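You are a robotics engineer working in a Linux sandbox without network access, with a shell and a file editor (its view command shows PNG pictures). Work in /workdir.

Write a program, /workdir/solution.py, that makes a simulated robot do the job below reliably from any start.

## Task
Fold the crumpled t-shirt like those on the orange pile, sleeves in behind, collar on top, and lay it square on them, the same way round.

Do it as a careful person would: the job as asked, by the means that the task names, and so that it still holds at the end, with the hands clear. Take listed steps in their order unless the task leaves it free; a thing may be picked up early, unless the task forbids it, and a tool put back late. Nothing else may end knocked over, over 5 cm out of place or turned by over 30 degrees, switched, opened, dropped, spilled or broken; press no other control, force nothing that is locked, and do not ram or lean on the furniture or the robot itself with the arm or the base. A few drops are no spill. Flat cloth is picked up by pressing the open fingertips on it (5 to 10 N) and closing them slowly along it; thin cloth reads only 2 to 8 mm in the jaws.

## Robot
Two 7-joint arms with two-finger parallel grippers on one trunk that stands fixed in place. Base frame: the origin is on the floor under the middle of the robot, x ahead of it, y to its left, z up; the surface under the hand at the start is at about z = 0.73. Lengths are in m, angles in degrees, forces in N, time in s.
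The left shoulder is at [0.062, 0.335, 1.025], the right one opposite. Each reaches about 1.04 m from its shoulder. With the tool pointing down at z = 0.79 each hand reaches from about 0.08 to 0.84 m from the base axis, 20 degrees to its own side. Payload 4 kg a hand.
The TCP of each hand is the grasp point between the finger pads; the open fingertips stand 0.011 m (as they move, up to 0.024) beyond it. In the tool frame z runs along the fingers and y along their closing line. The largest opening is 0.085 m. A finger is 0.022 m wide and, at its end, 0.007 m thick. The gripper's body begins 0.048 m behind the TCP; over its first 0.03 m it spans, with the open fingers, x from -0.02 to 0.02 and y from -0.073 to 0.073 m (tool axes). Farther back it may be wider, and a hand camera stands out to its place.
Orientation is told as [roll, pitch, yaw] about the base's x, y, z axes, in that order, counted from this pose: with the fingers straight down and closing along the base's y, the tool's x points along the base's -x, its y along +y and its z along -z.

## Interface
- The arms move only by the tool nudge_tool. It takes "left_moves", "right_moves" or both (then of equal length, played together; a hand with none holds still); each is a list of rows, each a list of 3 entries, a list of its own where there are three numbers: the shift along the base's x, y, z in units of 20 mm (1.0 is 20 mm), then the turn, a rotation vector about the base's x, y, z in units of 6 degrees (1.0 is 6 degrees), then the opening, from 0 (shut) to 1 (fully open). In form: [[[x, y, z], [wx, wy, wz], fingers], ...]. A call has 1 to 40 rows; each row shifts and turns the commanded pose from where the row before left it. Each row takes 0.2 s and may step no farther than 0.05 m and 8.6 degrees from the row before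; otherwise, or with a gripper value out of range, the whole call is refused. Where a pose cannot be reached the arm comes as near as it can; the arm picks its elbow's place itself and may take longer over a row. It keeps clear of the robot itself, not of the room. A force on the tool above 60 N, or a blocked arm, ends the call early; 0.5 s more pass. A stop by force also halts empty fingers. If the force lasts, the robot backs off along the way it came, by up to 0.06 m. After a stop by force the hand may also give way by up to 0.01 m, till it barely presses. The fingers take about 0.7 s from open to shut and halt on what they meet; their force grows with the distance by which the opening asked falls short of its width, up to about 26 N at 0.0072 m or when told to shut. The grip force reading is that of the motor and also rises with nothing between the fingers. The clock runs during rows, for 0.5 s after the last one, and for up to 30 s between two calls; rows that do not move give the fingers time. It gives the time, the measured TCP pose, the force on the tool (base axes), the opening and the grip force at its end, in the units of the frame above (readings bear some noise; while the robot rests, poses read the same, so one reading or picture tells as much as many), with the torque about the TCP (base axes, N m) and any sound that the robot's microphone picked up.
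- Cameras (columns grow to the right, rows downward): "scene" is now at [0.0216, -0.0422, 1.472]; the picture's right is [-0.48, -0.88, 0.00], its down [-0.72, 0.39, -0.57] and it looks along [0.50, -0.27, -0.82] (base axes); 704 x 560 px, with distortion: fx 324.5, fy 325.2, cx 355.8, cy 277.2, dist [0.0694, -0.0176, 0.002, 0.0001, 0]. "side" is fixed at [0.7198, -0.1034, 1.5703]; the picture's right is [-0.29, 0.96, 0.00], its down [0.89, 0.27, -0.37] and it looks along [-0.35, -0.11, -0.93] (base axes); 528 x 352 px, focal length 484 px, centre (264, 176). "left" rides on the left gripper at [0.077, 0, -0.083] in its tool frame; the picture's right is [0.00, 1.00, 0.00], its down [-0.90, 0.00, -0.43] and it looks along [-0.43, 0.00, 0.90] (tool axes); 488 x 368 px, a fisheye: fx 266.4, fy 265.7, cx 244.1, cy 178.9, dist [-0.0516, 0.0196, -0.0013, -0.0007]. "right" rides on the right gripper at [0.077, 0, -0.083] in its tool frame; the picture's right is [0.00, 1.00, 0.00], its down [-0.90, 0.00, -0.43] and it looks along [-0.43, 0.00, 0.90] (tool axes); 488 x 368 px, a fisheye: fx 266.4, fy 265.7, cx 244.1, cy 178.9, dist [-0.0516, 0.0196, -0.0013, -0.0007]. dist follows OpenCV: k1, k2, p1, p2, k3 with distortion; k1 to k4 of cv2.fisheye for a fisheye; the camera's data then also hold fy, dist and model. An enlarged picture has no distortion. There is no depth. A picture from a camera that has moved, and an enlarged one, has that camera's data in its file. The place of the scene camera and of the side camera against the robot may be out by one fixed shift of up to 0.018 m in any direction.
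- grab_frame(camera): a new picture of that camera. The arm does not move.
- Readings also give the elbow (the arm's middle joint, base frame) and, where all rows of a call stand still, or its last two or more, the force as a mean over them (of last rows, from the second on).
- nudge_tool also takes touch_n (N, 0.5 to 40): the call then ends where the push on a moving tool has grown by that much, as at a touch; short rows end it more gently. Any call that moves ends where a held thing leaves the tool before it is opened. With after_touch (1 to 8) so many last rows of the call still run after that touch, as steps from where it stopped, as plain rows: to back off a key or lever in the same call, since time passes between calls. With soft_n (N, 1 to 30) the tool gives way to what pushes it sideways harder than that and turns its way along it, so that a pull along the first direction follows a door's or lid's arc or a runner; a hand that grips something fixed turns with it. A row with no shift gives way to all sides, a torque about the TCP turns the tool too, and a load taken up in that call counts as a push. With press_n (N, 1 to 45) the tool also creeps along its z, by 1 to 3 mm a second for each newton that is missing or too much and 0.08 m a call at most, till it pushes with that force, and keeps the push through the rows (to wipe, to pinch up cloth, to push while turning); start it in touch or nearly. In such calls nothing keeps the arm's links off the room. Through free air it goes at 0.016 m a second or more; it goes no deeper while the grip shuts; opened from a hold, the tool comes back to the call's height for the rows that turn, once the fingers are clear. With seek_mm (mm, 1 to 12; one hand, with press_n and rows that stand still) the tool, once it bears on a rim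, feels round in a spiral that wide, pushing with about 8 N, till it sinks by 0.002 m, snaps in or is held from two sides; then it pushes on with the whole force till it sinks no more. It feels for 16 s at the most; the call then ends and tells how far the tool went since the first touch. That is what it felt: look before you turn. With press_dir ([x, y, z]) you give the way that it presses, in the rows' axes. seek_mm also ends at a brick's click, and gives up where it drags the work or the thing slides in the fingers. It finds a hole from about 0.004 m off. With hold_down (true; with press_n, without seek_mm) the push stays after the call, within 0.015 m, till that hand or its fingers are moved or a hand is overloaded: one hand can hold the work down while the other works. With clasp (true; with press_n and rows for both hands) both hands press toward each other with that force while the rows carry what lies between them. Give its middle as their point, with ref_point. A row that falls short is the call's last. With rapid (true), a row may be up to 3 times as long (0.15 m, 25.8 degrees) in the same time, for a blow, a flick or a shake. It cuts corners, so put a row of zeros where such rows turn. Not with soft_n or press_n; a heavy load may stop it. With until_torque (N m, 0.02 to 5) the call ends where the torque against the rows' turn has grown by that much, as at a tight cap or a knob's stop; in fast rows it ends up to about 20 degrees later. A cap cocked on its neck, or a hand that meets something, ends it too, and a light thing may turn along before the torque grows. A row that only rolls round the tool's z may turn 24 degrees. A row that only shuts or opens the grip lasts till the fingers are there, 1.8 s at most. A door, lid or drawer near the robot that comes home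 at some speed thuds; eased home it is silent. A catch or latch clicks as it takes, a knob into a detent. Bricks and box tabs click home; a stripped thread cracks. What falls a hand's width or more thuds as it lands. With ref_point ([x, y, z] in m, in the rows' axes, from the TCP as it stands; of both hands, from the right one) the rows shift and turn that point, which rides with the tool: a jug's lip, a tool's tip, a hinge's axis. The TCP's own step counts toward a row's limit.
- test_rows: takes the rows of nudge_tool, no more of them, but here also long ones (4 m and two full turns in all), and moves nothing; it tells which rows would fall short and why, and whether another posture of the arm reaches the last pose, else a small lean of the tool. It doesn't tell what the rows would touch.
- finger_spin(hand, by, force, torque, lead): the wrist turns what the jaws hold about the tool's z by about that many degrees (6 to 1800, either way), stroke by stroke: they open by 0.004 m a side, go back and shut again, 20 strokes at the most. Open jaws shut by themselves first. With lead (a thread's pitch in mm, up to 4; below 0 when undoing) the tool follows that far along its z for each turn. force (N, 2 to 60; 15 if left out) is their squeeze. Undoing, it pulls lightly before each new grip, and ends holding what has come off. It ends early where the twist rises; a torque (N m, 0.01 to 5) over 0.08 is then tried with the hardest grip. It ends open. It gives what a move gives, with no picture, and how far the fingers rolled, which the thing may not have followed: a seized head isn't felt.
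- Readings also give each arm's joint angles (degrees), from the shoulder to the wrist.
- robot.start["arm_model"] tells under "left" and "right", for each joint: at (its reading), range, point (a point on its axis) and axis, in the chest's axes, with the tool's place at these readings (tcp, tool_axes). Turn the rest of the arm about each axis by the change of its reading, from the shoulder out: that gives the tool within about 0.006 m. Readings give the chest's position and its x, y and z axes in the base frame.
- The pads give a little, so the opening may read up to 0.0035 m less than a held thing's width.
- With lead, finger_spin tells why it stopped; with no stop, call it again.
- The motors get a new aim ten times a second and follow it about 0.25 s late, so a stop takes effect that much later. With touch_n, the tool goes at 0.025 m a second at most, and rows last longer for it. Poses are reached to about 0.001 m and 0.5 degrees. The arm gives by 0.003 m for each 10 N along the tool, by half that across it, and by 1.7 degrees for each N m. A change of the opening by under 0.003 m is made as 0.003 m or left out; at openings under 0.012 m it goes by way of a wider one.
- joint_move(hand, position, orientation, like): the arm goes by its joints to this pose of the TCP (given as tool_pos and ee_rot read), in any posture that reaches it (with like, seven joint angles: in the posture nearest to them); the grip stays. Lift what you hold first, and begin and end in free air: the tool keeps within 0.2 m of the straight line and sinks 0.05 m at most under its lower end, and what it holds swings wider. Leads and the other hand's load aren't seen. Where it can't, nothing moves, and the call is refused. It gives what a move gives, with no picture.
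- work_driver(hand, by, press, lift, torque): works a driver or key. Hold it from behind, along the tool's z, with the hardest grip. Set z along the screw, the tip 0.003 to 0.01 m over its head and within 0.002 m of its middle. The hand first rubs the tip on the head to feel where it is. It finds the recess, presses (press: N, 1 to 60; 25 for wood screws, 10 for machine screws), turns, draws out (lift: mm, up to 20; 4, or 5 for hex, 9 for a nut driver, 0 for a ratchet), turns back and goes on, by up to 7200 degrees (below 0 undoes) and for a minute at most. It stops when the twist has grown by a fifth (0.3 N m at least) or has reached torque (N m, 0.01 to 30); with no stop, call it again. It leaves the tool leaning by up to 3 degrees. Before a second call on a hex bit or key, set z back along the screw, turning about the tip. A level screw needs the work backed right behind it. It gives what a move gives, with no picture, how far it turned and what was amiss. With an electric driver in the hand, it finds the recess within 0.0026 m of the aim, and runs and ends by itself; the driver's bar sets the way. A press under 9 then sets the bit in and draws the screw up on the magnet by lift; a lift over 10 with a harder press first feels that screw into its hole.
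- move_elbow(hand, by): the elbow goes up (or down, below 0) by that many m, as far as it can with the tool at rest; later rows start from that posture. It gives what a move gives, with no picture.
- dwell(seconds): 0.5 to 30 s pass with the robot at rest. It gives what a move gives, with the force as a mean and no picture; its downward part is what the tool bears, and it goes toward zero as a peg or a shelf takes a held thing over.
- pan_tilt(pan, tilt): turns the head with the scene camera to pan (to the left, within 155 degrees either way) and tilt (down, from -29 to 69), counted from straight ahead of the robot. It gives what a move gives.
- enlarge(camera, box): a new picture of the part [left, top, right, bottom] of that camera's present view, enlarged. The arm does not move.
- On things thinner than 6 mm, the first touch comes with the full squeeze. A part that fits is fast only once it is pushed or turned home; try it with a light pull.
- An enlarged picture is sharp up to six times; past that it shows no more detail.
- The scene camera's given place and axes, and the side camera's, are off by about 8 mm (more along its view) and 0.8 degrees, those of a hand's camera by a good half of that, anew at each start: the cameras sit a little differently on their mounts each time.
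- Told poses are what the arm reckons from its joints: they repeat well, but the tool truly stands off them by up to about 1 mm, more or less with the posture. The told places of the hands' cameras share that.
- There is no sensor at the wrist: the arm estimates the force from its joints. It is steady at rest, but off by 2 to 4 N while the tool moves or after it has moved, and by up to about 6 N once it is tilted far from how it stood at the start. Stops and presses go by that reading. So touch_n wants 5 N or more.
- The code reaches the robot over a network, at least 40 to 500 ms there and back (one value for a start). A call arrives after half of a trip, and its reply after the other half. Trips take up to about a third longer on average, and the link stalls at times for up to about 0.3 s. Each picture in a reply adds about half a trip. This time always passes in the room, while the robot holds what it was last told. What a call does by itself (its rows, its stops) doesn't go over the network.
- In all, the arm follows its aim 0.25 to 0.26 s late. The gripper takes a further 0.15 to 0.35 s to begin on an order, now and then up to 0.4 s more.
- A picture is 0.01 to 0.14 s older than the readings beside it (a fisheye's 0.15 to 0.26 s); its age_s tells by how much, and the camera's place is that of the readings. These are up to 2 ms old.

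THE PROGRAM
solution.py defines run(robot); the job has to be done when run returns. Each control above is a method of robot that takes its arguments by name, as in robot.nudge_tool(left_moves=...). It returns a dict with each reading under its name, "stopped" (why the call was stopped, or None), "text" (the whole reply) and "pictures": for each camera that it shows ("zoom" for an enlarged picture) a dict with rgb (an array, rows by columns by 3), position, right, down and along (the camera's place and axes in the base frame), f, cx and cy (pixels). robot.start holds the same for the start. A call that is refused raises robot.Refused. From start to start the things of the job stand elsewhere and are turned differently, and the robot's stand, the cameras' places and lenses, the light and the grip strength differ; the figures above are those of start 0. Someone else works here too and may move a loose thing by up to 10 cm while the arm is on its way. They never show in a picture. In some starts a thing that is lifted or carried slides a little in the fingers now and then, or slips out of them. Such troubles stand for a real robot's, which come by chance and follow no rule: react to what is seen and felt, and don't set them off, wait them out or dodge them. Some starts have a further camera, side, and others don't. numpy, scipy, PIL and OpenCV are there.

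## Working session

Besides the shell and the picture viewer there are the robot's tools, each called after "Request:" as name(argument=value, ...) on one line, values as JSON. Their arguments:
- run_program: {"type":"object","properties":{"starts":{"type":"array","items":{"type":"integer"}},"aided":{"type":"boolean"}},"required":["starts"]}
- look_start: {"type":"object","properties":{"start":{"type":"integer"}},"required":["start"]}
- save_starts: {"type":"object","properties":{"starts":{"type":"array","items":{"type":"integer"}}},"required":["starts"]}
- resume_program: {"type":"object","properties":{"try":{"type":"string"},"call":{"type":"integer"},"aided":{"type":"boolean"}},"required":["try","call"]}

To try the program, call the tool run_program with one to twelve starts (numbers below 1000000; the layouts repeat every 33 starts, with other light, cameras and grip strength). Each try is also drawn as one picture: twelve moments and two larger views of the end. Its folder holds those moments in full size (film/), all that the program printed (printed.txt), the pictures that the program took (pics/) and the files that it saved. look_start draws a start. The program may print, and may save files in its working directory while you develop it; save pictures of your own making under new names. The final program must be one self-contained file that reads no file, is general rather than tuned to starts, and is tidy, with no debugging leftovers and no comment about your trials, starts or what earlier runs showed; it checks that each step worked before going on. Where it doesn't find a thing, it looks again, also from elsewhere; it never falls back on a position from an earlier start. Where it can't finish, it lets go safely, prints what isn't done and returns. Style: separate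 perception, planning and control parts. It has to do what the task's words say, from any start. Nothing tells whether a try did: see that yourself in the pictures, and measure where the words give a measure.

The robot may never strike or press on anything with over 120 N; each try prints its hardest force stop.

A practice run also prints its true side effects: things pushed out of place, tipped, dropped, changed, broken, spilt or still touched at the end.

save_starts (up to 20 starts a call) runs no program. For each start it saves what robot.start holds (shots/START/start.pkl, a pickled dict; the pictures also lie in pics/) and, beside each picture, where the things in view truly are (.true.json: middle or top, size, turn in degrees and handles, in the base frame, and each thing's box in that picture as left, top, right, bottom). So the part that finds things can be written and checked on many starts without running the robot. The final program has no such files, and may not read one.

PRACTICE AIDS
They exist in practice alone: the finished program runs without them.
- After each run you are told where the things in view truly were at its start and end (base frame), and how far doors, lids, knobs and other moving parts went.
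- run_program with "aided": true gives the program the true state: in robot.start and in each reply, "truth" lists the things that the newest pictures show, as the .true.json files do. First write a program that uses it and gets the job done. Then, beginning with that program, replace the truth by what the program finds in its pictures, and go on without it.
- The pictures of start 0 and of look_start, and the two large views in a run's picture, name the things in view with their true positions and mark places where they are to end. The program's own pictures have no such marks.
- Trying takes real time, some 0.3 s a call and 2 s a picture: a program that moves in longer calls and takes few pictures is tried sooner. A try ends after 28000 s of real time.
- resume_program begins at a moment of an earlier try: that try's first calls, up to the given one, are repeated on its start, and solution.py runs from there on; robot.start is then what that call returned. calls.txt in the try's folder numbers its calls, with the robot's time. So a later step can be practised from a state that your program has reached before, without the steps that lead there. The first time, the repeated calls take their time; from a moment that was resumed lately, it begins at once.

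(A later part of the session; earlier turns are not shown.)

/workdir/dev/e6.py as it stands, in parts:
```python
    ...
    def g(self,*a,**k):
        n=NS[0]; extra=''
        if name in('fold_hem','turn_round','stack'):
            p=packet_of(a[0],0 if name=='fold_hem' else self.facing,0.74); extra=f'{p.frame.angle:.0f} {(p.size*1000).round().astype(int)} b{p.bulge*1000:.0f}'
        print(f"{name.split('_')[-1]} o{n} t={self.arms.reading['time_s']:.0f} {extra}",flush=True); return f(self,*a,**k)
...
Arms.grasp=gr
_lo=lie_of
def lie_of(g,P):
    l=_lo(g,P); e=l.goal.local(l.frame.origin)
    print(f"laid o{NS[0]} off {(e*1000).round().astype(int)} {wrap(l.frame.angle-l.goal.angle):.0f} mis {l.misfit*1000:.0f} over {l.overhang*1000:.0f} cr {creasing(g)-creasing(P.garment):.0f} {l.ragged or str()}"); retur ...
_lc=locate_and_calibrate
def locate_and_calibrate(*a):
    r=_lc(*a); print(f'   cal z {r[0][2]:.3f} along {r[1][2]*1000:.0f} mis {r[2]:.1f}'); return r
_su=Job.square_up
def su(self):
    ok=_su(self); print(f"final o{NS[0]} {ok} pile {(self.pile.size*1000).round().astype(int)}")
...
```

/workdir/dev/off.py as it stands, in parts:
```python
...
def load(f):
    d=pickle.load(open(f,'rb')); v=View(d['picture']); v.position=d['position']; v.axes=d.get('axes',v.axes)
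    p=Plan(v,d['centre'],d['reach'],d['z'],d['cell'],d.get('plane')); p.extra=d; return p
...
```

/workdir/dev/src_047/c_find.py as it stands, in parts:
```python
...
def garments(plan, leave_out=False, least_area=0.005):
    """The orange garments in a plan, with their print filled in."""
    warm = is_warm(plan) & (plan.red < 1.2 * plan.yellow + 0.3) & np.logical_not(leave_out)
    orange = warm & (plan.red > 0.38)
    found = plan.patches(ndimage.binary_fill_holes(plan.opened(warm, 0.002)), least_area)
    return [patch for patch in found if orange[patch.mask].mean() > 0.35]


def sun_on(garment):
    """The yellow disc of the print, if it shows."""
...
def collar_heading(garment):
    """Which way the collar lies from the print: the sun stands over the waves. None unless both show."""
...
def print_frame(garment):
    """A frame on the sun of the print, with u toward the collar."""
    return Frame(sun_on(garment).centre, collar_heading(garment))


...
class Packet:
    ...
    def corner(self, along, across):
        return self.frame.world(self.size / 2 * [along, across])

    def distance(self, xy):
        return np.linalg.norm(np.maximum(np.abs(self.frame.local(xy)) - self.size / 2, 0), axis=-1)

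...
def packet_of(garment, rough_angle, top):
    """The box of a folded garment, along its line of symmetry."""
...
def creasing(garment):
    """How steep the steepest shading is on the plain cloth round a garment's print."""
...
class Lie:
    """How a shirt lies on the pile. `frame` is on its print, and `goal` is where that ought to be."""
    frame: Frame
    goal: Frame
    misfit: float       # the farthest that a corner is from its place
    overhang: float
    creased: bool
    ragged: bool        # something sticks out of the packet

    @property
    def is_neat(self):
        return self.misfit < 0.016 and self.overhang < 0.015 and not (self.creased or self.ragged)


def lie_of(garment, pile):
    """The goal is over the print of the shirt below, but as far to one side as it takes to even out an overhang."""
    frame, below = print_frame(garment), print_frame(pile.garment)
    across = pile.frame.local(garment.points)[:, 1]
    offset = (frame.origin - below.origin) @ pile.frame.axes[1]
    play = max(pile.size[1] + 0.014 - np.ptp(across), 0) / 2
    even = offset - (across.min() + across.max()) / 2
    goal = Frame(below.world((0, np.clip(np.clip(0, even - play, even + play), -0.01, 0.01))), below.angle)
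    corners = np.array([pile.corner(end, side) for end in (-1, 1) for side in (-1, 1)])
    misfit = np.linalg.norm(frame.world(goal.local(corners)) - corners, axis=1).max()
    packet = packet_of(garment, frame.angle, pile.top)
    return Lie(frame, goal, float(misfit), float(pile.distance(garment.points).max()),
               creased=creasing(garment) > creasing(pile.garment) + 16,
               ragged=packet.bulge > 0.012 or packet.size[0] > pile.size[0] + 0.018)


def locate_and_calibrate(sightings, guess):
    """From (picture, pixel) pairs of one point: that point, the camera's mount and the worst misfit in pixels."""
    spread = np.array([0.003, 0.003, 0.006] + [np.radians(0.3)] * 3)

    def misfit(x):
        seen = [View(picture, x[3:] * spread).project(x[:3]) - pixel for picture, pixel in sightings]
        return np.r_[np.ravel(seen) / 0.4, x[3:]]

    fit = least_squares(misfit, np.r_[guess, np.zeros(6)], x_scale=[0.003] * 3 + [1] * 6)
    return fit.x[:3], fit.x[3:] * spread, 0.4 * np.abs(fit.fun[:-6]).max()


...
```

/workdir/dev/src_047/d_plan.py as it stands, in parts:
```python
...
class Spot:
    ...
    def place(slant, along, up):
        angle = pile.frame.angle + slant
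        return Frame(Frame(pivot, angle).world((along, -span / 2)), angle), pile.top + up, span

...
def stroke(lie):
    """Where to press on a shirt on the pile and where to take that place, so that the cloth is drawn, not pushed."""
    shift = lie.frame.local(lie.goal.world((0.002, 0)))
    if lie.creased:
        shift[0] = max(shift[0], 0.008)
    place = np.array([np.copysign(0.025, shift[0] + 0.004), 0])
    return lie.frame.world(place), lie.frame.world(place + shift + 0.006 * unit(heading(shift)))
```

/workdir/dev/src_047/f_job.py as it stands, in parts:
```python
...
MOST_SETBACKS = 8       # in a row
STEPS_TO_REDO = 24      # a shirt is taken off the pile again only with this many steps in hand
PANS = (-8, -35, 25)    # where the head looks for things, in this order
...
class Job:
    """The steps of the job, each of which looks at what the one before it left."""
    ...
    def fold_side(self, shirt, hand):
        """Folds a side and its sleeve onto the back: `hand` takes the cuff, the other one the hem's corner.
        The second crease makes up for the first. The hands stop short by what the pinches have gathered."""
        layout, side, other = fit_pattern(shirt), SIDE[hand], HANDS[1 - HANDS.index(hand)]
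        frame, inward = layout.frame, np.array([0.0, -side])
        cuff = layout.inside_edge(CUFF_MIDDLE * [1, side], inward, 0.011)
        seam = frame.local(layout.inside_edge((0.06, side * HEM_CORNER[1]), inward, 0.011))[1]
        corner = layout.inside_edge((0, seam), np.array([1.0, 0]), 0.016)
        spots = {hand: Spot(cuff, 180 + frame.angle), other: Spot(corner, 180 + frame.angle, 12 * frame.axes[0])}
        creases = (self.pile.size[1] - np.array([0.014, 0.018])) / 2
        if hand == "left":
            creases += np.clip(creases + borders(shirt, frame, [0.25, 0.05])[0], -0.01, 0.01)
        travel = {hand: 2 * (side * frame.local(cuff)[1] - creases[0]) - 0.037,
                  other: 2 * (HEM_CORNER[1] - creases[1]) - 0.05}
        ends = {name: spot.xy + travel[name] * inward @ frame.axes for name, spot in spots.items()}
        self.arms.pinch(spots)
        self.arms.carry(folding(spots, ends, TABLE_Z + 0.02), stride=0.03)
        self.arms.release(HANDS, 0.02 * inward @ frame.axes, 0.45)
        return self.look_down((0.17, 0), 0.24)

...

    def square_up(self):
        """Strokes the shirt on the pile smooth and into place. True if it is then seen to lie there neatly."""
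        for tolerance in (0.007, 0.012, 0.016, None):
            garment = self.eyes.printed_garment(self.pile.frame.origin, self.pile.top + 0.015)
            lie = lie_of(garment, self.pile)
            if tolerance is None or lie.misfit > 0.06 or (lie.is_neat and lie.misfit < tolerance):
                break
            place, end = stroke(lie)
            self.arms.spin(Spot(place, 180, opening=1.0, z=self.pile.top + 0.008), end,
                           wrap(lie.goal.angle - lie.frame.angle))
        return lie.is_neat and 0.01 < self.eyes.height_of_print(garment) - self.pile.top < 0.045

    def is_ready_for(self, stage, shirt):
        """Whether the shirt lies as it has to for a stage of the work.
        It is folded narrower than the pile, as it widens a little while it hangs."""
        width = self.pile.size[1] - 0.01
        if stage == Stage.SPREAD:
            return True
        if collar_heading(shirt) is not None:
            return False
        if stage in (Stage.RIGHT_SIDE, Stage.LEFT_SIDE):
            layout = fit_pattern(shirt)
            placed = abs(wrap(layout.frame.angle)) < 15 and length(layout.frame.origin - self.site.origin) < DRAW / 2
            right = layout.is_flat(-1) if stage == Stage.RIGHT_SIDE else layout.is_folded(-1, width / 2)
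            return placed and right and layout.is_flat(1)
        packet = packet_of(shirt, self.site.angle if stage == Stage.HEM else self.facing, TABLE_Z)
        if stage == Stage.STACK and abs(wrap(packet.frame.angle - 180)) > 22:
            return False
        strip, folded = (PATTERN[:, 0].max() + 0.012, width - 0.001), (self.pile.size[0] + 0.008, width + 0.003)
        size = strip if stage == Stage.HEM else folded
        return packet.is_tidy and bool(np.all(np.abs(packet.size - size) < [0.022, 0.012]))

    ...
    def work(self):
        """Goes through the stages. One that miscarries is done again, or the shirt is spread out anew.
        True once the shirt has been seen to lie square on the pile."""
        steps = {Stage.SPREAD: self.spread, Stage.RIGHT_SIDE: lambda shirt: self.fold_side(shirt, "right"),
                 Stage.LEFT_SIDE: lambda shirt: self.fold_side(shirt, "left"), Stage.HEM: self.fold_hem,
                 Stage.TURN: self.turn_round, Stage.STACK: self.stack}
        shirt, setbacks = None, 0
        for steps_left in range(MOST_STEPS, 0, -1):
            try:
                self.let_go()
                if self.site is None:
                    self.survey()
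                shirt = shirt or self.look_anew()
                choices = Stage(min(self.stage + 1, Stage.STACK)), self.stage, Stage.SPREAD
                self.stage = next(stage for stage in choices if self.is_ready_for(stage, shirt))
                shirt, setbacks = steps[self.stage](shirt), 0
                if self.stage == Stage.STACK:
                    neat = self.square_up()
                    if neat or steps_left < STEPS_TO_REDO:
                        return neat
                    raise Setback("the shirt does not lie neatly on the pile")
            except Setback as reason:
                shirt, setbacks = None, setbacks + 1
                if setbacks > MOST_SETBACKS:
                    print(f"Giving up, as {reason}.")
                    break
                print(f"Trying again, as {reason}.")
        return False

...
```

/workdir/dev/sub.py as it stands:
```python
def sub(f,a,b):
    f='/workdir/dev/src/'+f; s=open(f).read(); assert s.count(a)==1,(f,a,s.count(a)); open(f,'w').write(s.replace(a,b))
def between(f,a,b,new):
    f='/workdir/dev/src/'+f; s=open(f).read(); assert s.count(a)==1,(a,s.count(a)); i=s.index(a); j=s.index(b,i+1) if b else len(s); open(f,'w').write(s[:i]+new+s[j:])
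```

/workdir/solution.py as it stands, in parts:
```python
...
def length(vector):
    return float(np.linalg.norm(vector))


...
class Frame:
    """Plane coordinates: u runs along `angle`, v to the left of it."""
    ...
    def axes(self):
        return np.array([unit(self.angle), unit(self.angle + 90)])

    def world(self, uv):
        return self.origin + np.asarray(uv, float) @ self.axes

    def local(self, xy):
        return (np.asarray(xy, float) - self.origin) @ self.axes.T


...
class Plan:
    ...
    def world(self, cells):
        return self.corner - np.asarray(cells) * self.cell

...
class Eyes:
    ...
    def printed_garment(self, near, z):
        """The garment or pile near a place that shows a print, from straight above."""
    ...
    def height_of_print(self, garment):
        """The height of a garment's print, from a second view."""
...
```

View /workdir/dev/v/a.png

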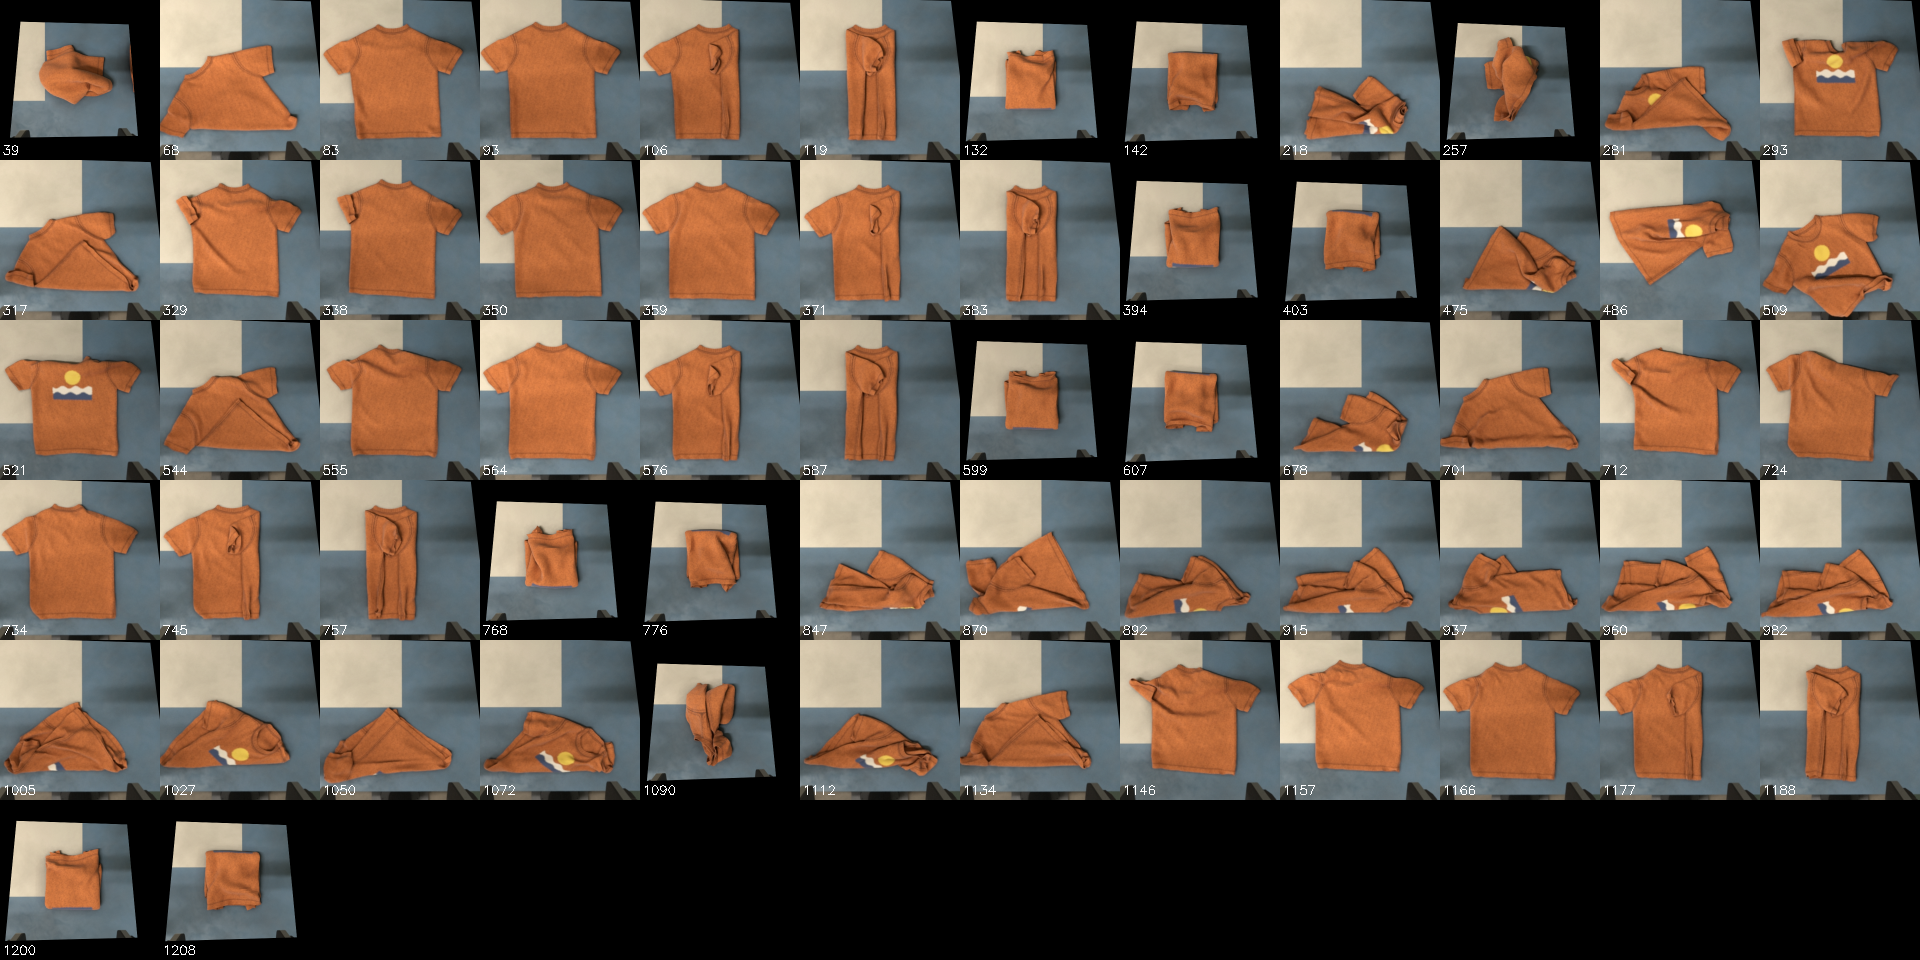

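```bash
cd /workdir; python3 - <<'E'
exec(open('dev/sub.py').read())
between('c_find.py','    misfit: float       # the farthest','def lie_of','''    misfit: float       # the farthest that a corner is from its place
    creases: float      # as a share of what may pass
    flaw: float         # likewise, the worst of misfit, creases, overhang and what sticks out of the packet


''')
between('c_find.py','    return Lie(frame, goal','def locate_and_calibrate','''    creases = (creasing(garment) - creasing(pile.garment)) / 20
    return Lie(frame, goal, misfit, creases, max(misfit / 0.02, creases, pile.distance(garment.points).max() / 0.0185,
                                                 packet.bulge / 0.015, (packet.size[0] - pile.size[0]) / 0.022))


''')
sub('d_plan.py','    if lie.creased:','    if lie.creases > 0.7:')
between('f_job.py','    def square_up(self)','            place, end = stroke(lie)','''    def square_up(self, bar):
        """Strokes the shirt on the pile smooth and into place. Gives the flaw that is then seen."""
        for tolerance in (0.007, 0.012, 0.016, None):
            garment = self.eyes.printed_garment(self.pile.frame.origin, self.pile.top + 0.015)
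            lie = lie_of(garment, self.pile)
            if tolerance is None or lie.misfit > 0.06 or (lie.flaw < bar and lie.misfit < tolerance):
                break
''')
sub('f_job.py','        return lie.is_neat and 0.01 < self.eyes.height_of_print(garment) - self.pile.top < 0.045','        return lie.flaw if 0.01 < self.eyes.height_of_print(garment) - self.pile.top < 0.045 else np.inf')
sub('f_job.py','shirt, setbacks = None, 0\n','shirt, setbacks, bar = None, 0, FIRST_BAR\n')
sub('f_job.py','''                    neat = self.square_up()
                    if neat or steps_left < STEPS_TO_REDO:
                        return neat
''','''                    flaw = self.square_up(bar)
                    if flaw < bar or steps_left < STEPS_TO_REDO:
                        return flaw < 1
                    bar = min(bar + 0.1, 1.0)
''')
sub('f_job.py','PANS = ','FIRST_BAR = 0.8         # a lay with a larger flaw is redone; later lays may come nearer to the limit, 1\nPANS = ')
sub('f_job.py','creases = (self.pile.size[1] - np.array([0.014, 0.018])) / 2','creases = np.full(2, (self.pile.size[1] - 0.018) / 2)')
sub('f_job.py','width = self.pile.size[1] - 0.01\n','width = self.pile.size[1] - 0.012\n')
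s=open('dev/e6.py').read()
s=s[:s.index('_lo=lie_of')]+'''_lo=lie_of
def lie_of(g,P):
    l=_lo(g,P); e=l.goal.local(l.frame.origin)
    print(f"laid o{NS[0]} mis {l.misfit*1000:.0f} over {P.distance(g.points).max()*1000:.0f} cr {l.creases*20:.0f} flaw {l.flaw:.2f}"); return l
_su=Job.square_up
def su(self,bar):
    f=_su(self,bar); print(f"final o{NS[0]} {f<bar}"); return f
Job.square_up=su
'''
open('dev/e6.py','w').write(s)
E
cat dev/src/*.py dev/g_run.py > solution.py; python3 -c "import solution"; rm -rf __pycache__; awk 'length>120' solution.py; grep -n "is_neat\|creased\|ragged" solution.py; sed -n '/^class Lie/,/^def locate_and/p' solution.py; sed -n '/    def work/,$p' solution.py
```

```text
class Lie:
    """How a shirt lies on the pile. `frame` is on its print, and `goal` is where that ought to be."""
    frame: Frame
    goal: Frame
    misfit: float       # the farthest that a corner is from its place
    creases: float      # as a share of what may pass
    flaw: float         # likewise, the worst of misfit, creases, overhang and what sticks out of the packet


def lie_of(garment, pile):
    """The goal is over the print of the shirt below, but as far to one side as it takes to even out an overhang."""
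    frame, below = print_frame(garment), print_frame(pile.garment)
    across = pile.frame.local(garment.points)[:, 1]
    offset = (frame.origin - below.origin) @ pile.frame.axes[1]
    play = max(pile.size[1] + 0.014 - np.ptp(across), 0) / 2
    even = offset - (across.min() + across.max()) / 2
    goal = Frame(below.world((0, np.clip(np.clip(0, even - play, even + play), -0.01, 0.01))), below.angle)
    corners = np.array([pile.corner(end, side) for end in (-1, 1) for side in (-1, 1)])
    misfit = np.linalg.norm(frame.world(goal.local(corners)) - corners, axis=1).max()
    packet = packet_of(garment, frame.angle, pile.top)
    creases = (creasing(garment) - creasing(pile.garment)) / 20
    return Lie(frame, goal, misfit, creases, max(misfit / 0.02, creases, pile.distance(garment.points).max() / 0.0185,
                                                 packet.bulge / 0.015, (packet.size[0] - pile.size[0]) / 0.022))


def locate_and_calibrate(sightings, guess):
    def work(self):
        """Goes through the stages. One that miscarries is done again, or the shirt is spread out anew.
        True once the shirt has been seen to lie square on the pile."""
        steps = {Stage.SPREAD: self.spread, Stage.RIGHT_SIDE: lambda shirt: self.fold_side(shirt, "right"),
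                 Stage.LEFT_SIDE: lambda shirt: self.fold_side(shirt, "left"), Stage.HEM: self.fold_hem,
                 Stage.TURN: self.turn_round, Stage.STACK: self.stack}
        shirt, setbacks, bar = None, 0, FIRST_BAR
        for steps_left in range(MOST_STEPS, 0, -1):
            try:
                self.let_go()
                if self.site is None:
                    self.survey()
                shirt = shirt or self.look_anew()
                choices = Stage(min(self.stage + 1, Stage.STACK)), self.stage, Stage.SPREAD
                self.stage = next(stage for stage in choices if self.is_ready_for(stage, shirt))
                shirt, setbacks = steps[self.stage](shirt), 0
                if self.stage == Stage.STACK:
                    flaw = self.square_up(bar)
                    if flaw < bar or steps_left < STEPS_TO_REDO:
                        return flaw < 1
                    bar = min(bar + 0.1, 1.0)
                    raise Setback("the shirt does not lie neatly on the pile")
            except Setback as reason:
                shirt, setbacks = None, setbacks + 1
                if setbacks > MOST_SETBACKS:
                    print(f"Giving up, as {reason}.")
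                    break
                print(f"Trying again, as {reason}.")
        return False

    def leave(self):
        """Ends with the hands empty and clear of everything."""
        try:
            self.let_go()
            self.arms.park()
        except Setback as reason:
            print(f"The hands are not parked, as {reason}.")


def run(robot):
    job = Job(robot)
    try:
        done = job.work()
    finally:
        job.leave()
    if done:
        print("The shirt lies folded on the pile.")
    else:
        left = ", ".join(stage.name.lower().replace("_", " ") for stage in Stage if stage >= job.stage)
        print(f"Not done: the shirt does not lie neatly on the pile. Steps left: {left}.")
```

```bash
cd /workdir; python3 - <<'E'
exec(open('dev/sub.py').read())
between('c_find.py','def lie_of','def locate_and_calibrate','''def goal_of(garment, pile):
    """Where a shirt's print belongs: over that of the one below, but as far aside as evens out an overhang."""
    below = print_frame(pile.garment)
    across = (garment.points - sun_on(garment).centre) @ below.axes[1]
    even = below.local(pile.frame.origin)[1] - (across.min() + across.max()) / 2
    play = max(pile.size[1] + 0.014 - np.ptp(across), 0) / 2
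    aside = np.clip(0, even - play, even + play)
    return Frame(below.world((0, np.clip(aside, -0.01, 0.01))), below.angle)


def lie_of(garment, pile):
    frame, goal = print_frame(garment), goal_of(garment, pile)
    corners = np.array([pile.corner(end, side) for end in (-1, 1) for side in (-1, 1)])
    misfit = np.linalg.norm(frame.world(goal.local(corners)) - corners, axis=1).max()
    creases = (creasing(garment) - creasing(pile.garment)) / 20
    packet = packet_of(garment, frame.angle, pile.top)
    overhang, overlength = pile.distance(garment.points).max(), packet.size[0] - pile.size[0]
    flaw = max(misfit / 0.02, creases, overhang / 0.0185, packet.bulge / 0.015, overlength / 0.022)
    return Lie(frame, goal, misfit, creases, flaw)


''')
sub('f_job.py','STEPS_TO_REDO = 24 ','STEPS_TO_REDO = 14 ')
E
cat dev/src/*.py dev/g_run.py > solution.py; awk 'length>120' solution.py
cat > /tmp/t5.py <<'E'
import sys,pickle,glob,re
exec(open('/workdir/dev/off.py').read())
old={}; exec(''.join(open(f).read() for f in sorted(glob.glob('/workdir/dev/src_047/[a-d]*.py'))),old)
out=[]
for d in sorted(glob.glob('/workdir/runs/04[56]_start*')):
    t=open(d+'/printed.txt').read()
    for m in re.finditer(r'^final o(\d+) (\w+)',t,re.M):
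        ks=[int(x) for x in re.findall(r'^laid o(\d+)',t[t.rfind('stack o',0,m.start()):m.start()],re.M)]
        pp=load(glob.glob(d+f'/o_{ks[0]-1:02d}sq.pkl')[0]); pg=max(garments(pp),key=lambda g:g.area); P=packet_of(pg,collar_heading(pg),0.787); r=[]
        for k in (ks[0],ks[-1]):
            p=load(glob.glob(d+f'/o_{k:02d}sq.pkl')[0]); g=max(garments(p),key=lambda g:g.area)
            l=lie_of(g,P); o=old['lie_of'](g,P); r.append(length(l.goal.origin-o.goal.origin)*1000); stroke(l)
        out.append(f"{d[-3:]}{m[2][0]} d{max(r):.0f} f{l.flaw:.2f}")
print(' | '.join(out))
E
python3 /tmp/t5.py; cp solution.py dev/final_048.py; cp -r dev/src dev/src_048; python3 -c "
for s in (406,496,497,500,503,506,509,512,513,515,519,523): print(s,s%33,end=' | ')"
```

```text
250T d1 f0.52 | 250T d0 f0.59 | 264T d1 f0.63 | 266T d0 f0.51 | 267T d0 f0.91 | 270F d0 f1.16 | 270T d1 f0.66 | 272T d1 f0.86 | 273T d1 f0.46 | 275T d1 f0.75 | 281T d2 f0.62 | 282T d1 f0.85 | 290T d2 f0.73 | 292F d0 f1.37 | 292T d1 f0.84 | 298T d1 f0.98 | 301T d1 f0.64 | 302F d0 f1.30 | 302T d1 f0.71 | 309T d0 f0.67 | 311T d1 f0.42 | 312T d1 f0.79 | 317F d1 f0.86 | 317T d1 f0.68 | 318T d0 f0.52 | 320T d2 f0.45 | 321T d1 f0.53 | 324T d0 f0.85 | 326T d1 f0.61
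406 10 | 496 1 | 497 2 | 500 5 | 503 8 | 506 11 | 509 14 | 512 17 | 513 18 | 515 20 | 519 24 | 523 28 | 
```

Request:
run_program(starts=[406,496,497,500,503,506,509,512,513,515,519,523])

```text
start 406: the program ran to its end; ended at 307 s after 139 calls; force stops 0; side effects: none; picture: runs/048_start406/film.png
truly, at the start (base frame, m): crumpled t-shirt middle [0.627, -0.084, 0.75], its own corners (two of the hem, then the upper outer ends) [[0.686, -0.183, 0.732], [0.589, -0.109, 0.731], [0.628, -0.018, 0.731], [0.706, -0.094, 0.737]], the middle of its top edge [0.648, -0.126, 0.742], 26% lying open; folded orange t-shirt middle [0.66, -0.336, 0.78], turned -90.0 degrees; folded orange t-shirt middle [0.666, -0.331, 0.76], turned -89.0 degrees; folded orange t-shirt middle [0.658, -0.34, 0.74], turned -91.0 degrees; red peg middle [0.57, 0.387, 0.774], turned -90.0 degrees; red peg middle [0.61, 0.387, 0.774], turned -90.0 degrees; red peg middle [0.65, 0.387, 0.774], turned -90.0 degrees; red peg middle [0.69, 0.387, 0.774], turned -90.0 degrees; red peg middle [0.73, 0.387, 0.774], turned -90.0 degrees; red peg middle [0.77, 0.387, 0.774], turned -90.0 degrees
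truly, at the end (base frame, m): crumpled t-shirt middle [0.652, -0.336, 0.803], its own corners (two of the hem, then the upper outer ends) [[0.742, -0.301, 0.802], [0.739, -0.381, 0.798], [0.675, -0.294, 0.799], [0.671, -0.327, 0.803]], the middle of its top edge [0.734, -0.339, 0.799], 25% lying open; red peg middle [0.57, 0.387, 0.774], turned -90.0 degrees; red peg middle [0.61, 0.387, 0.774], turned -90.0 degrees; red peg middle [0.65, 0.387, 0.774], turned -90.0 degrees; folded orange t-shirt middle [0.66, -0.336, 0.78], turned -90.0 degrees; folded orange t-shirt middle [0.666, -0.331, 0.76], turned -89.0 degrees; folded orange t-shirt middle [0.658, -0.34, 0.74], turned -91.0 degrees
The shirt lies folded on the pile.

start 496: the program ran to its end; ended at 343 s after 149 calls; force stops 0; side effects: none; picture: runs/048_start496/film.png
truly, at the start (base frame, m): crumpled t-shirt middle [0.643, -0.062, 0.75], its own corners (two of the hem, then the upper outer ends) [[0.716, -0.15, 0.732], [0.609, -0.091, 0.731], [0.634, 0.004, 0.731], [0.722, -0.059, 0.737]], the middle of its top edge [0.67, -0.1, 0.742], 26% lying open; folded orange t-shirt middle [0.66, -0.336, 0.78], turned -90.0 degrees; folded orange t-shirt middle [0.665, -0.332, 0.76], turned -89.0 degrees; folded orange t-shirt middle [0.658, -0.34, 0.74], turned -91.0 degrees; red peg middle [0.57, 0.387, 0.774], turned -90.0 degrees; red peg middle [0.61, 0.387, 0.774], turned -90.0 degrees; red peg middle [0.65, 0.387, 0.774], turned -90.0 degrees; red peg middle [0.69, 0.387, 0.774], turned -90.0 degrees; red peg middle [0.73, 0.387, 0.774], turned -90.0 degrees; red peg middle [0.77, 0.387, 0.774], turned -90.0 degrees
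truly, at the end (base frame, m): crumpled t-shirt middle [0.651, -0.336, 0.803], its own corners (two of the hem, then the upper outer ends) [[0.74, -0.293, 0.799], [0.734, -0.365, 0.798], [0.663, -0.285, 0.799], [0.663, -0.367, 0.803]], the middle of its top edge [0.735, -0.352, 0.799], 26% lying open; red peg middle [0.57, 0.387, 0.774], turned -90.0 degrees; red peg middle [0.61, 0.387, 0.774], turned -90.0 degrees; folded orange t-shirt middle [0.66, -0.336, 0.78], turned -90.0 degrees; red peg middle [0.65, 0.387, 0.774], turned -90.0 degrees; folded orange t-shirt middle [0.665, -0.332, 0.76], turned -89.0 degrees; folded orange t-shirt middle [0.658, -0.34, 0.74], turned -91.0 degrees
The shirt lies folded on the pile.

start 497: the program ran to its end; ended at 380 s after 139 calls; force stops 0; side effects: none; picture: runs/048_start497/film.png
truly, at the start (base frame, m): crumpled t-shirt middle [0.513, -0.11, 0.75], its own corners (two of the hem, then the upper outer ends) [[0.577, -0.205, 0.732], [0.477, -0.136, 0.731], [0.511, -0.043, 0.731], [0.593, -0.115, 0.737]], the middle of its top edge [0.536, -0.151, 0.742], 26% lying open; folded orange t-shirt middle [0.56, -0.386, 0.78], turned -90.0 degrees; folded orange t-shirt middle [0.565, -0.382, 0.76], turned -89.0 degrees; folded orange t-shirt middle [0.558, -0.39, 0.74], turned -91.0 degrees; red peg middle [0.55, 0.337, 0.774], turned -90.0 degrees; red peg middle [0.51, 0.337, 0.774], turned -90.0 degrees; red peg middle [0.59, 0.337, 0.774], turned -90.0 degrees
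truly, at the end (base frame, m): crumpled t-shirt middle [0.545, -0.385, 0.803], its own corners (two of the hem, then the upper outer ends) [[0.633, -0.34, 0.799], [0.624, -0.43, 0.796], [0.573, -0.372, 0.795], [0.557, -0.408, 0.801]], the middle of its top edge [0.631, -0.376, 0.797], 27% lying open; red peg middle [0.47, 0.337, 0.774], turned -90.0 degrees; red peg middle [0.51, 0.337, 0.774], turned -90.0 degrees; red peg middle [0.55, 0.337, 0.774], turned -90.0 degrees; folded orange t-shirt middle [0.56, -0.386, 0.78], turned -90.0 degrees; folded orange t-shirt middle [0.565, -0.382, 0.76], turned -89.0 degrees; folded orange t-shirt middle [0.558, -0.39, 0.74], turned -91.0 degrees; red peg middle [0.59, 0.337, 0.774], turned -90.0 degrees; red peg middle [0.63, 0.337, 0.774], turned -90.0 degrees; red peg middle [0.67, 0.337, 0.774], turned -90.0 degrees
The shirt lies folded on the pile.

start 500: the program ran to its end; ended at 360 s after 139 calls; force stops 0; side effects: none; picture: runs/048_start500/film.png
truly, at the start (base frame, m): crumpled t-shirt middle [0.561, -0.1, 0.75], its own corners (two of the hem, then the upper outer ends) [[0.619, -0.199, 0.732], [0.523, -0.125, 0.731], [0.563, -0.034, 0.731], [0.64, -0.11, 0.737]], the middle of its top edge [0.582, -0.143, 0.742], 26% lying open; folded orange t-shirt middle [0.61, -0.386, 0.78], turned -90.0 degrees; folded orange t-shirt middle [0.615, -0.382, 0.76], turned -89.0 degrees; folded orange t-shirt middle [0.608, -0.39, 0.74], turned -91.0 degrees; red peg middle [0.52, 0.337, 0.774], turned -90.0 degrees; red peg middle [0.56, 0.337, 0.774], turned -90.0 degrees; red peg middle [0.6, 0.337, 0.774], turned -90.0 degrees; red peg middle [0.64, 0.337, 0.774], turned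 -90.0 degrees; red peg middle [0.68, 0.337, 0.774], turned -90.0 degrees
truly, at the end (base frame, m): crumpled t-shirt middle [0.597, -0.382, 0.804], its own corners (two of the hem, then the upper outer ends) [[0.688, -0.337, 0.799], [0.676, -0.417, 0.798], [0.612, -0.361, 0.799], [0.603, -0.407, 0.808]], the middle of its top edge [0.678, -0.384, 0.799], 26% lying open; red peg middle [0.52, 0.337, 0.774], turned -90.0 degrees; red peg middle [0.56, 0.337, 0.774], turned -90.0 degrees; folded orange t-shirt middle [0.61, -0.386, 0.78], turned -90.0 degrees; red peg middle [0.6, 0.337, 0.774], turned -90.0 degrees; folded orange t-shirt middle [0.615, -0.382, 0.76], turned -89.0 degrees; folded orange t-shirt middle [0.608, -0.39, 0.74], turned -91.0 degrees; red peg middle [0.64, 0.337, 0.774], turned -90.0 degrees
The shirt lies folded on the pile.

start 503: the program ran to its end; ended at 356 s after 150 calls; force stops 0; side effects: none; picture: runs/048_start503/film.png
truly, at the start (base frame, m): crumpled t-shirt middle [0.571, -0.248, 0.75], its own corners (two of the hem, then the upper outer ends) [[0.612, -0.355, 0.732], [0.529, -0.265, 0.731], [0.583, -0.182, 0.731], [0.647, -0.27, 0.737]], the middle of its top edge [0.584, -0.293, 0.742], 26% lying open; folded orange t-shirt middle [0.56, -0.536, 0.78], turned -90.0 degrees; folded orange t-shirt middle [0.565, -0.532, 0.76], turned -89.0 degrees; folded orange t-shirt middle [0.558, -0.54, 0.74], turned -91.0 degrees; red peg middle [0.47, 0.187, 0.774], turned -90.0 degrees; red peg middle [0.51, 0.187, 0.774], turned -90.0 degrees; red peg middle [0.55, 0.187, 0.774], turned -90.0 degrees; red peg middle [0.59, 0.187, 0.774], turned -90.0 degrees; red peg middle [0.63, 0.187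, 0.774], turned -90.0 degrees
truly, at the end (base frame, m): crumpled t-shirt middle [0.552, -0.536, 0.803], its own corners (two of the hem, then the upper outer ends) [[0.643, -0.477, 0.799], [0.627, -0.588, 0.794], [0.58, -0.495, 0.8], [0.563, -0.572, 0.809]], the middle of its top edge [0.633, -0.552, 0.795], 27% lying open; red peg middle [0.47, 0.187, 0.774], turned -90.0 degrees; red peg middle [0.51, 0.187, 0.774], turned -90.0 degrees; red peg middle [0.55, 0.187, 0.774], turned -90.0 degrees; folded orange t-shirt middle [0.56, -0.536, 0.78], turned -90.0 degrees; folded orange t-shirt middle [0.565, -0.532, 0.76], turned -89.0 degrees; folded orange t-shirt middle [0.558, -0.54, 0.74], turned -91.0 degrees; red peg middle [0.59, 0.187, 0.774], turned -90.0 degrees; red peg middle [0.63, 0.187, 0.774], turned -90.0 degrees
The shirt lies folded on the pile.

start 506: the program ran to its end; ended at 377 s after 139 calls; force stops 0; side effects: none; picture: runs/048_start506/film.png
truly, at the start (base frame, m): crumpled t-shirt middle [0.679, -0.123, 0.75], its own corners (two of the hem, then the upper outer ends) [[0.758, -0.206, 0.732], [0.647, -0.156, 0.731], [0.665, -0.058, 0.731], [0.758, -0.114, 0.737]], the middle of its top edge [0.709, -0.159, 0.742], 26% lying open; folded orange t-shirt middle [0.71, -0.386, 0.78], turned -90.0 degrees; folded orange t-shirt middle [0.715, -0.382, 0.76], turned -89.0 degrees; folded orange t-shirt middle [0.708, -0.39, 0.74], turned -91.0 degrees; red peg middle [0.62, 0.337, 0.774], turned -90.0 degrees; red peg middle [0.66, 0.337, 0.774], turned -90.0 degrees
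truly, at the end (base frame, m): crumpled t-shirt middle [0.7, -0.383, 0.803], its own corners (two of the hem, then the upper outer ends) [[0.797, -0.348, 0.802], [0.783, -0.449, 0.804], [0.724, -0.344, 0.799], [0.721, -0.373, 0.803]], the middle of its top edge [0.782, -0.38, 0.804], 28% lying open; red peg middle [0.62, 0.337, 0.774], turned -90.0 degrees; red peg middle [0.66, 0.337, 0.774], turned -90.0 degrees
The shirt lies folded on the pile.

start 509: the program ran to its end; ended at 341 s after 148 calls; force stops 0; side effects: none; picture: runs/048_start509/film.png
truly, at the start (base frame, m): crumpled t-shirt middle [0.634, -0.18, 0.75], its own corners (two of the hem, then the upper outer ends) [[0.714, -0.262, 0.732], [0.603, -0.213, 0.731], [0.619, -0.115, 0.731], [0.713, -0.17, 0.737]], the middle of its top edge [0.664, -0.216, 0.742], 26% lying open; folded orange t-shirt middle [0.71, -0.436, 0.78], turned -90.0 degrees; folded orange t-shirt middle [0.715, -0.432, 0.76], turned -89.0 degrees; folded orange t-shirt middle [0.708, -0.44, 0.74], turned -91.0 degrees; red peg middle [0.62, 0.287, 0.774], turned -90.0 degrees; red peg middle [0.66, 0.287, 0.774], turned -90.0 degrees; red peg middle [0.7, 0.287, 0.774], turned -90.0 degrees
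truly, at the end (base frame, m): crumpled t-shirt middle [0.699, -0.437, 0.803], its own corners (two of the hem, then the upper outer ends) [[0.791, -0.37, 0.799], [0.779, -0.483, 0.8], [0.727, -0.392, 0.799], [0.705, -0.468, 0.802]], the middle of its top edge [0.786, -0.447, 0.796], 29% lying open; red peg middle [0.62, 0.287, 0.774], turned -90.0 degrees; red peg middle [0.66, 0.287, 0.774], turned -90.0 degrees
The shirt lies folded on the pile.

start 512: the program ran to its end; ended at 363 s after 133 calls; force stops 0; side effects: none; picture: runs/048_start512/film.png
truly, at the start (base frame, m): crumpled t-shirt middle [0.565, -0.209, 0.75], its own corners (two of the hem, then the upper outer ends) [[0.63, -0.303, 0.732], [0.529, -0.236, 0.731], [0.562, -0.142, 0.731], [0.645, -0.213, 0.737]], the middle of its top edge [0.589, -0.249, 0.742], 27% lying open; folded orange t-shirt middle [0.61, -0.486, 0.78], turned -90.0 degrees; folded orange t-shirt middle [0.615, -0.482, 0.76], turned -89.0 degrees; folded orange t-shirt middle [0.608, -0.49, 0.74], turned -91.0 degrees; red peg middle [0.56, 0.237, 0.774], turned -90.0 degrees; red peg middle [0.52, 0.237, 0.774], turned -90.0 degrees; red peg middle [0.6, 0.237, 0.774], turned -90.0 degrees; red peg middle [0.64, 0.237, 0.774], turned -90.0 degrees; red peg middle [0.68, 0.237, 0.774], turned -90.0 degrees; red peg middle [0.72, 0.237, 0.774], turned -90.0 degrees
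truly, at the end (base frame, m): crumpled t-shirt middle [0.599, -0.484, 0.803], its own corners (two of the hem, then the upper outer ends) [[0.697, -0.432, 0.803], [0.686, -0.544, 0.8], [0.612, -0.468, 0.795], [0.601, -0.489, 0.8]], the middle of its top edge [0.679, -0.474, 0.806], 28% lying open; red peg middle [0.52, 0.237, 0.774], turned -90.0 degrees; red peg middle [0.56, 0.237, 0.774], turned -90.0 degrees; red peg middle [0.6, 0.237, 0.774], turned -90.0 degrees; folded orange t-shirt middle [0.61, -0.486, 0.78], turned -90.0 degrees; folded orange t-shirt middle [0.615, -0.482, 0.76], turned -89.0 degrees; folded orange t-shirt middle [0.608, -0.49, 0.74], turned -91.0 degrees; red peg middle [0.64, 0.237, 0.774], turned -90.0 degrees
The shirt lies folded on the pile.

start 513: the program ran to its end; ended at 456 s after 175 calls; force stops 0; side effects: none; picture: runs/048_start513/film.png
truly, at the start (base frame, m): crumpled t-shirt middle [0.599, -0.108, 0.75], its own corners (two of the hem, then the upper outer ends) [[0.633, -0.218, 0.732], [0.556, -0.123, 0.731], [0.616, -0.044, 0.731], [0.674, -0.136, 0.737]], the middle of its top edge [0.609, -0.154, 0.742], 26% lying open; folded orange t-shirt middle [0.66, -0.386, 0.78], turned -90.0 degrees; folded orange t-shirt middle [0.666, -0.381, 0.76], turned -89.0 degrees; folded orange t-shirt middle [0.658, -0.39, 0.74], turned -91.0 degrees; red peg middle [0.57, 0.337, 0.774], turned -90.0 degrees
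truly, at the end (base frame, m): crumpled t-shirt middle [0.652, -0.384, 0.804], its own corners (two of the hem, then the upper outer ends) [[0.741, -0.352, 0.803], [0.731, -0.44, 0.797], [0.682, -0.353, 0.799], [0.671, -0.419, 0.81]], the middle of its top edge [0.733, -0.391, 0.799], 27% lying open; red peg middle [0.57, 0.337, 0.774], turned -90.0 degrees; red peg middle [0.61, 0.337, 0.774], turned -90.0 degrees; red peg middle [0.65, 0.337, 0.774], turned -90.0 degrees; folded orange t-shirt middle [0.66, -0.386, 0.78], turned -90.0 degrees; folded orange t-shirt middle [0.666, -0.381, 0.76], turned -89.0 degrees; folded orange t-shirt middle [0.658, -0.39, 0.74], turned -91.0 degrees
Trying again, as the left hand misses the shirt's lowest tip.
The shirt lies folded on the pile.

start 515: the program ran to its end; ended at 334 s after 139 calls; force stops 0; side effects: none; picture: runs/048_start515/film.png
truly, at the start (base frame, m): crumpled t-shirt middle [0.639, -0.128, 0.75], its own corners (two of the hem, then the upper outer ends) [[0.687, -0.232, 0.732], [0.598, -0.148, 0.731], [0.646, -0.062, 0.731], [0.717, -0.145, 0.737]], the middle of its top edge [0.655, -0.172, 0.742], 26% lying open; folded orange t-shirt middle [0.71, -0.386, 0.78], turned -90.0 degrees; folded orange t-shirt middle [0.715, -0.382, 0.76], turned -89.0 degrees; red peg middle [0.62, 0.337, 0.774], turned -90.0 degrees; folded orange t-shirt middle [0.708, -0.39, 0.74], turned -91.0 degrees; red peg middle [0.66, 0.337, 0.774], turned -90.0 degrees; red peg middle [0.7, 0.337, 0.774], turned -90.0 degrees
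truly, at the end (base frame, m): crumpled t-shirt middle [0.7, -0.386, 0.803], its own corners (two of the hem, then the upper outer ends) [[0.791, -0.34, 0.8], [0.78, -0.446, 0.797], [0.722, -0.364, 0.798], [0.708, -0.406, 0.8]], the middle of its top edge [0.78, -0.388, 0.796], 28% lying open; red peg middle [0.62, 0.337, 0.774], turned -90.0 degrees; red peg middle [0.66, 0.337, 0.774], turned -90.0 degrees
The shirt lies folded on the pile.

start 519: the program ran to its end; ended at 471 s after 181 calls; force stops 0; side effects: none; picture: runs/048_start519/film.png
truly, at the start (base frame, m): crumpled t-shirt middle [0.523, -0.087, 0.75], its own corners (two of the hem, then the upper outer ends) [[0.571, -0.191, 0.732], [0.483, -0.107, 0.731], [0.531, -0.021, 0.731], [0.601, -0.105, 0.737]], the middle of its top edge [0.539, -0.131, 0.742], 26% lying open; folded orange t-shirt middle [0.56, -0.336, 0.78], turned -90.0 degrees; folded orange t-shirt middle [0.566, -0.331, 0.76], turned -89.0 degrees; red peg middle [0.51, 0.387, 0.774], turned -90.0 degrees; red peg middle [0.55, 0.387, 0.774], turned -90.0 degrees; red peg middle [0.47, 0.387, 0.774], turned -90.0 degrees; red peg middle [0.59, 0.387, 0.774], turned -90.0 degrees; folded orange t-shirt middle [0.558, -0.34, 0.74], turned -91.0 degrees; red peg middle [0.63, 0.387, 0.774], turned -90.0 degrees; red peg middle [0.67, 0.387, 0.774], turned -90.0 degrees
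truly, at the end (base frame, m): crumpled t-shirt middle [0.546, -0.335, 0.804], its own corners (two of the hem, then the upper outer ends) [[0.621, -0.302, 0.796], [0.624, -0.374, 0.795], [0.571, -0.329, 0.796], [0.554, -0.358, 0.802]], the middle of its top edge [0.626, -0.331, 0.792], 27% lying open; red peg middle [0.47, 0.387, 0.774], turned -90.0 degrees; red peg middle [0.51, 0.387, 0.774], turned -90.0 degrees; folded orange t-shirt middle [0.56, -0.336, 0.78], turned -90.0 degrees; red peg middle [0.55, 0.387, 0.774], turned -90.0 degrees; folded orange t-shirt middle [0.566, -0.331, 0.76], turned -89.0 degrees; folded orange t-shirt middle [0.558, -0.34, 0.74], turned -91.0 degrees; red peg middle [0.59, 0.387, 0.774], turned -90.0 degrees; red peg middle [0.63, 0.387, 0.774], turned -90.0 degrees; red peg middle [0.67, 0.387, 0.774], turned -90.0 degrees
The shirt lies folded on the pile.

start 523: the program ran to its end; ended at 359 s after 143 calls; force stops 0; side effects: none; picture: runs/048_start523/film.png
truly, at the start (base frame, m): crumpled t-shirt middle [0.632, -0.199, 0.75], its own corners (two of the hem, then the upper outer ends) [[0.679, -0.303, 0.732], [0.591, -0.219, 0.731], [0.641, -0.133, 0.731], [0.71, -0.217, 0.737]], the middle of its top edge [0.648, -0.243, 0.742], 26% lying open; folded orange t-shirt middle [0.66, -0.486, 0.78], turned -90.0 degrees; folded orange t-shirt middle [0.666, -0.481, 0.76], turned -89.0 degrees; red peg middle [0.57, 0.237, 0.774], turned -90.0 degrees; folded orange t-shirt middle [0.658, -0.49, 0.74], turned -91.0 degrees; red peg middle [0.61, 0.237, 0.774], turned -90.0 degrees; red peg middle [0.65, 0.237, 0.774], turned -90.0 degrees
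truly, at the end (base frame, m): crumpled t-shirt middle [0.656, -0.484, 0.804], its own corners (two of the hem, then the upper outer ends) [[0.738, -0.446, 0.799], [0.738, -0.528, 0.803], [0.681, -0.438, 0.799], [0.666, -0.484, 0.799]], the middle of its top edge [0.738, -0.491, 0.8], 27% lying open; red peg middle [0.57, 0.237, 0.774], turned -90.0 degrees; red peg middle [0.61, 0.237, 0.774], turned -90.0 degrees; red peg middle [0.65, 0.237, 0.774], turned -90.0 degrees; folded orange t-shirt middle [0.66, -0.486, 0.78], turned -90.0 degrees
The shirt lies folded on the pile.
```

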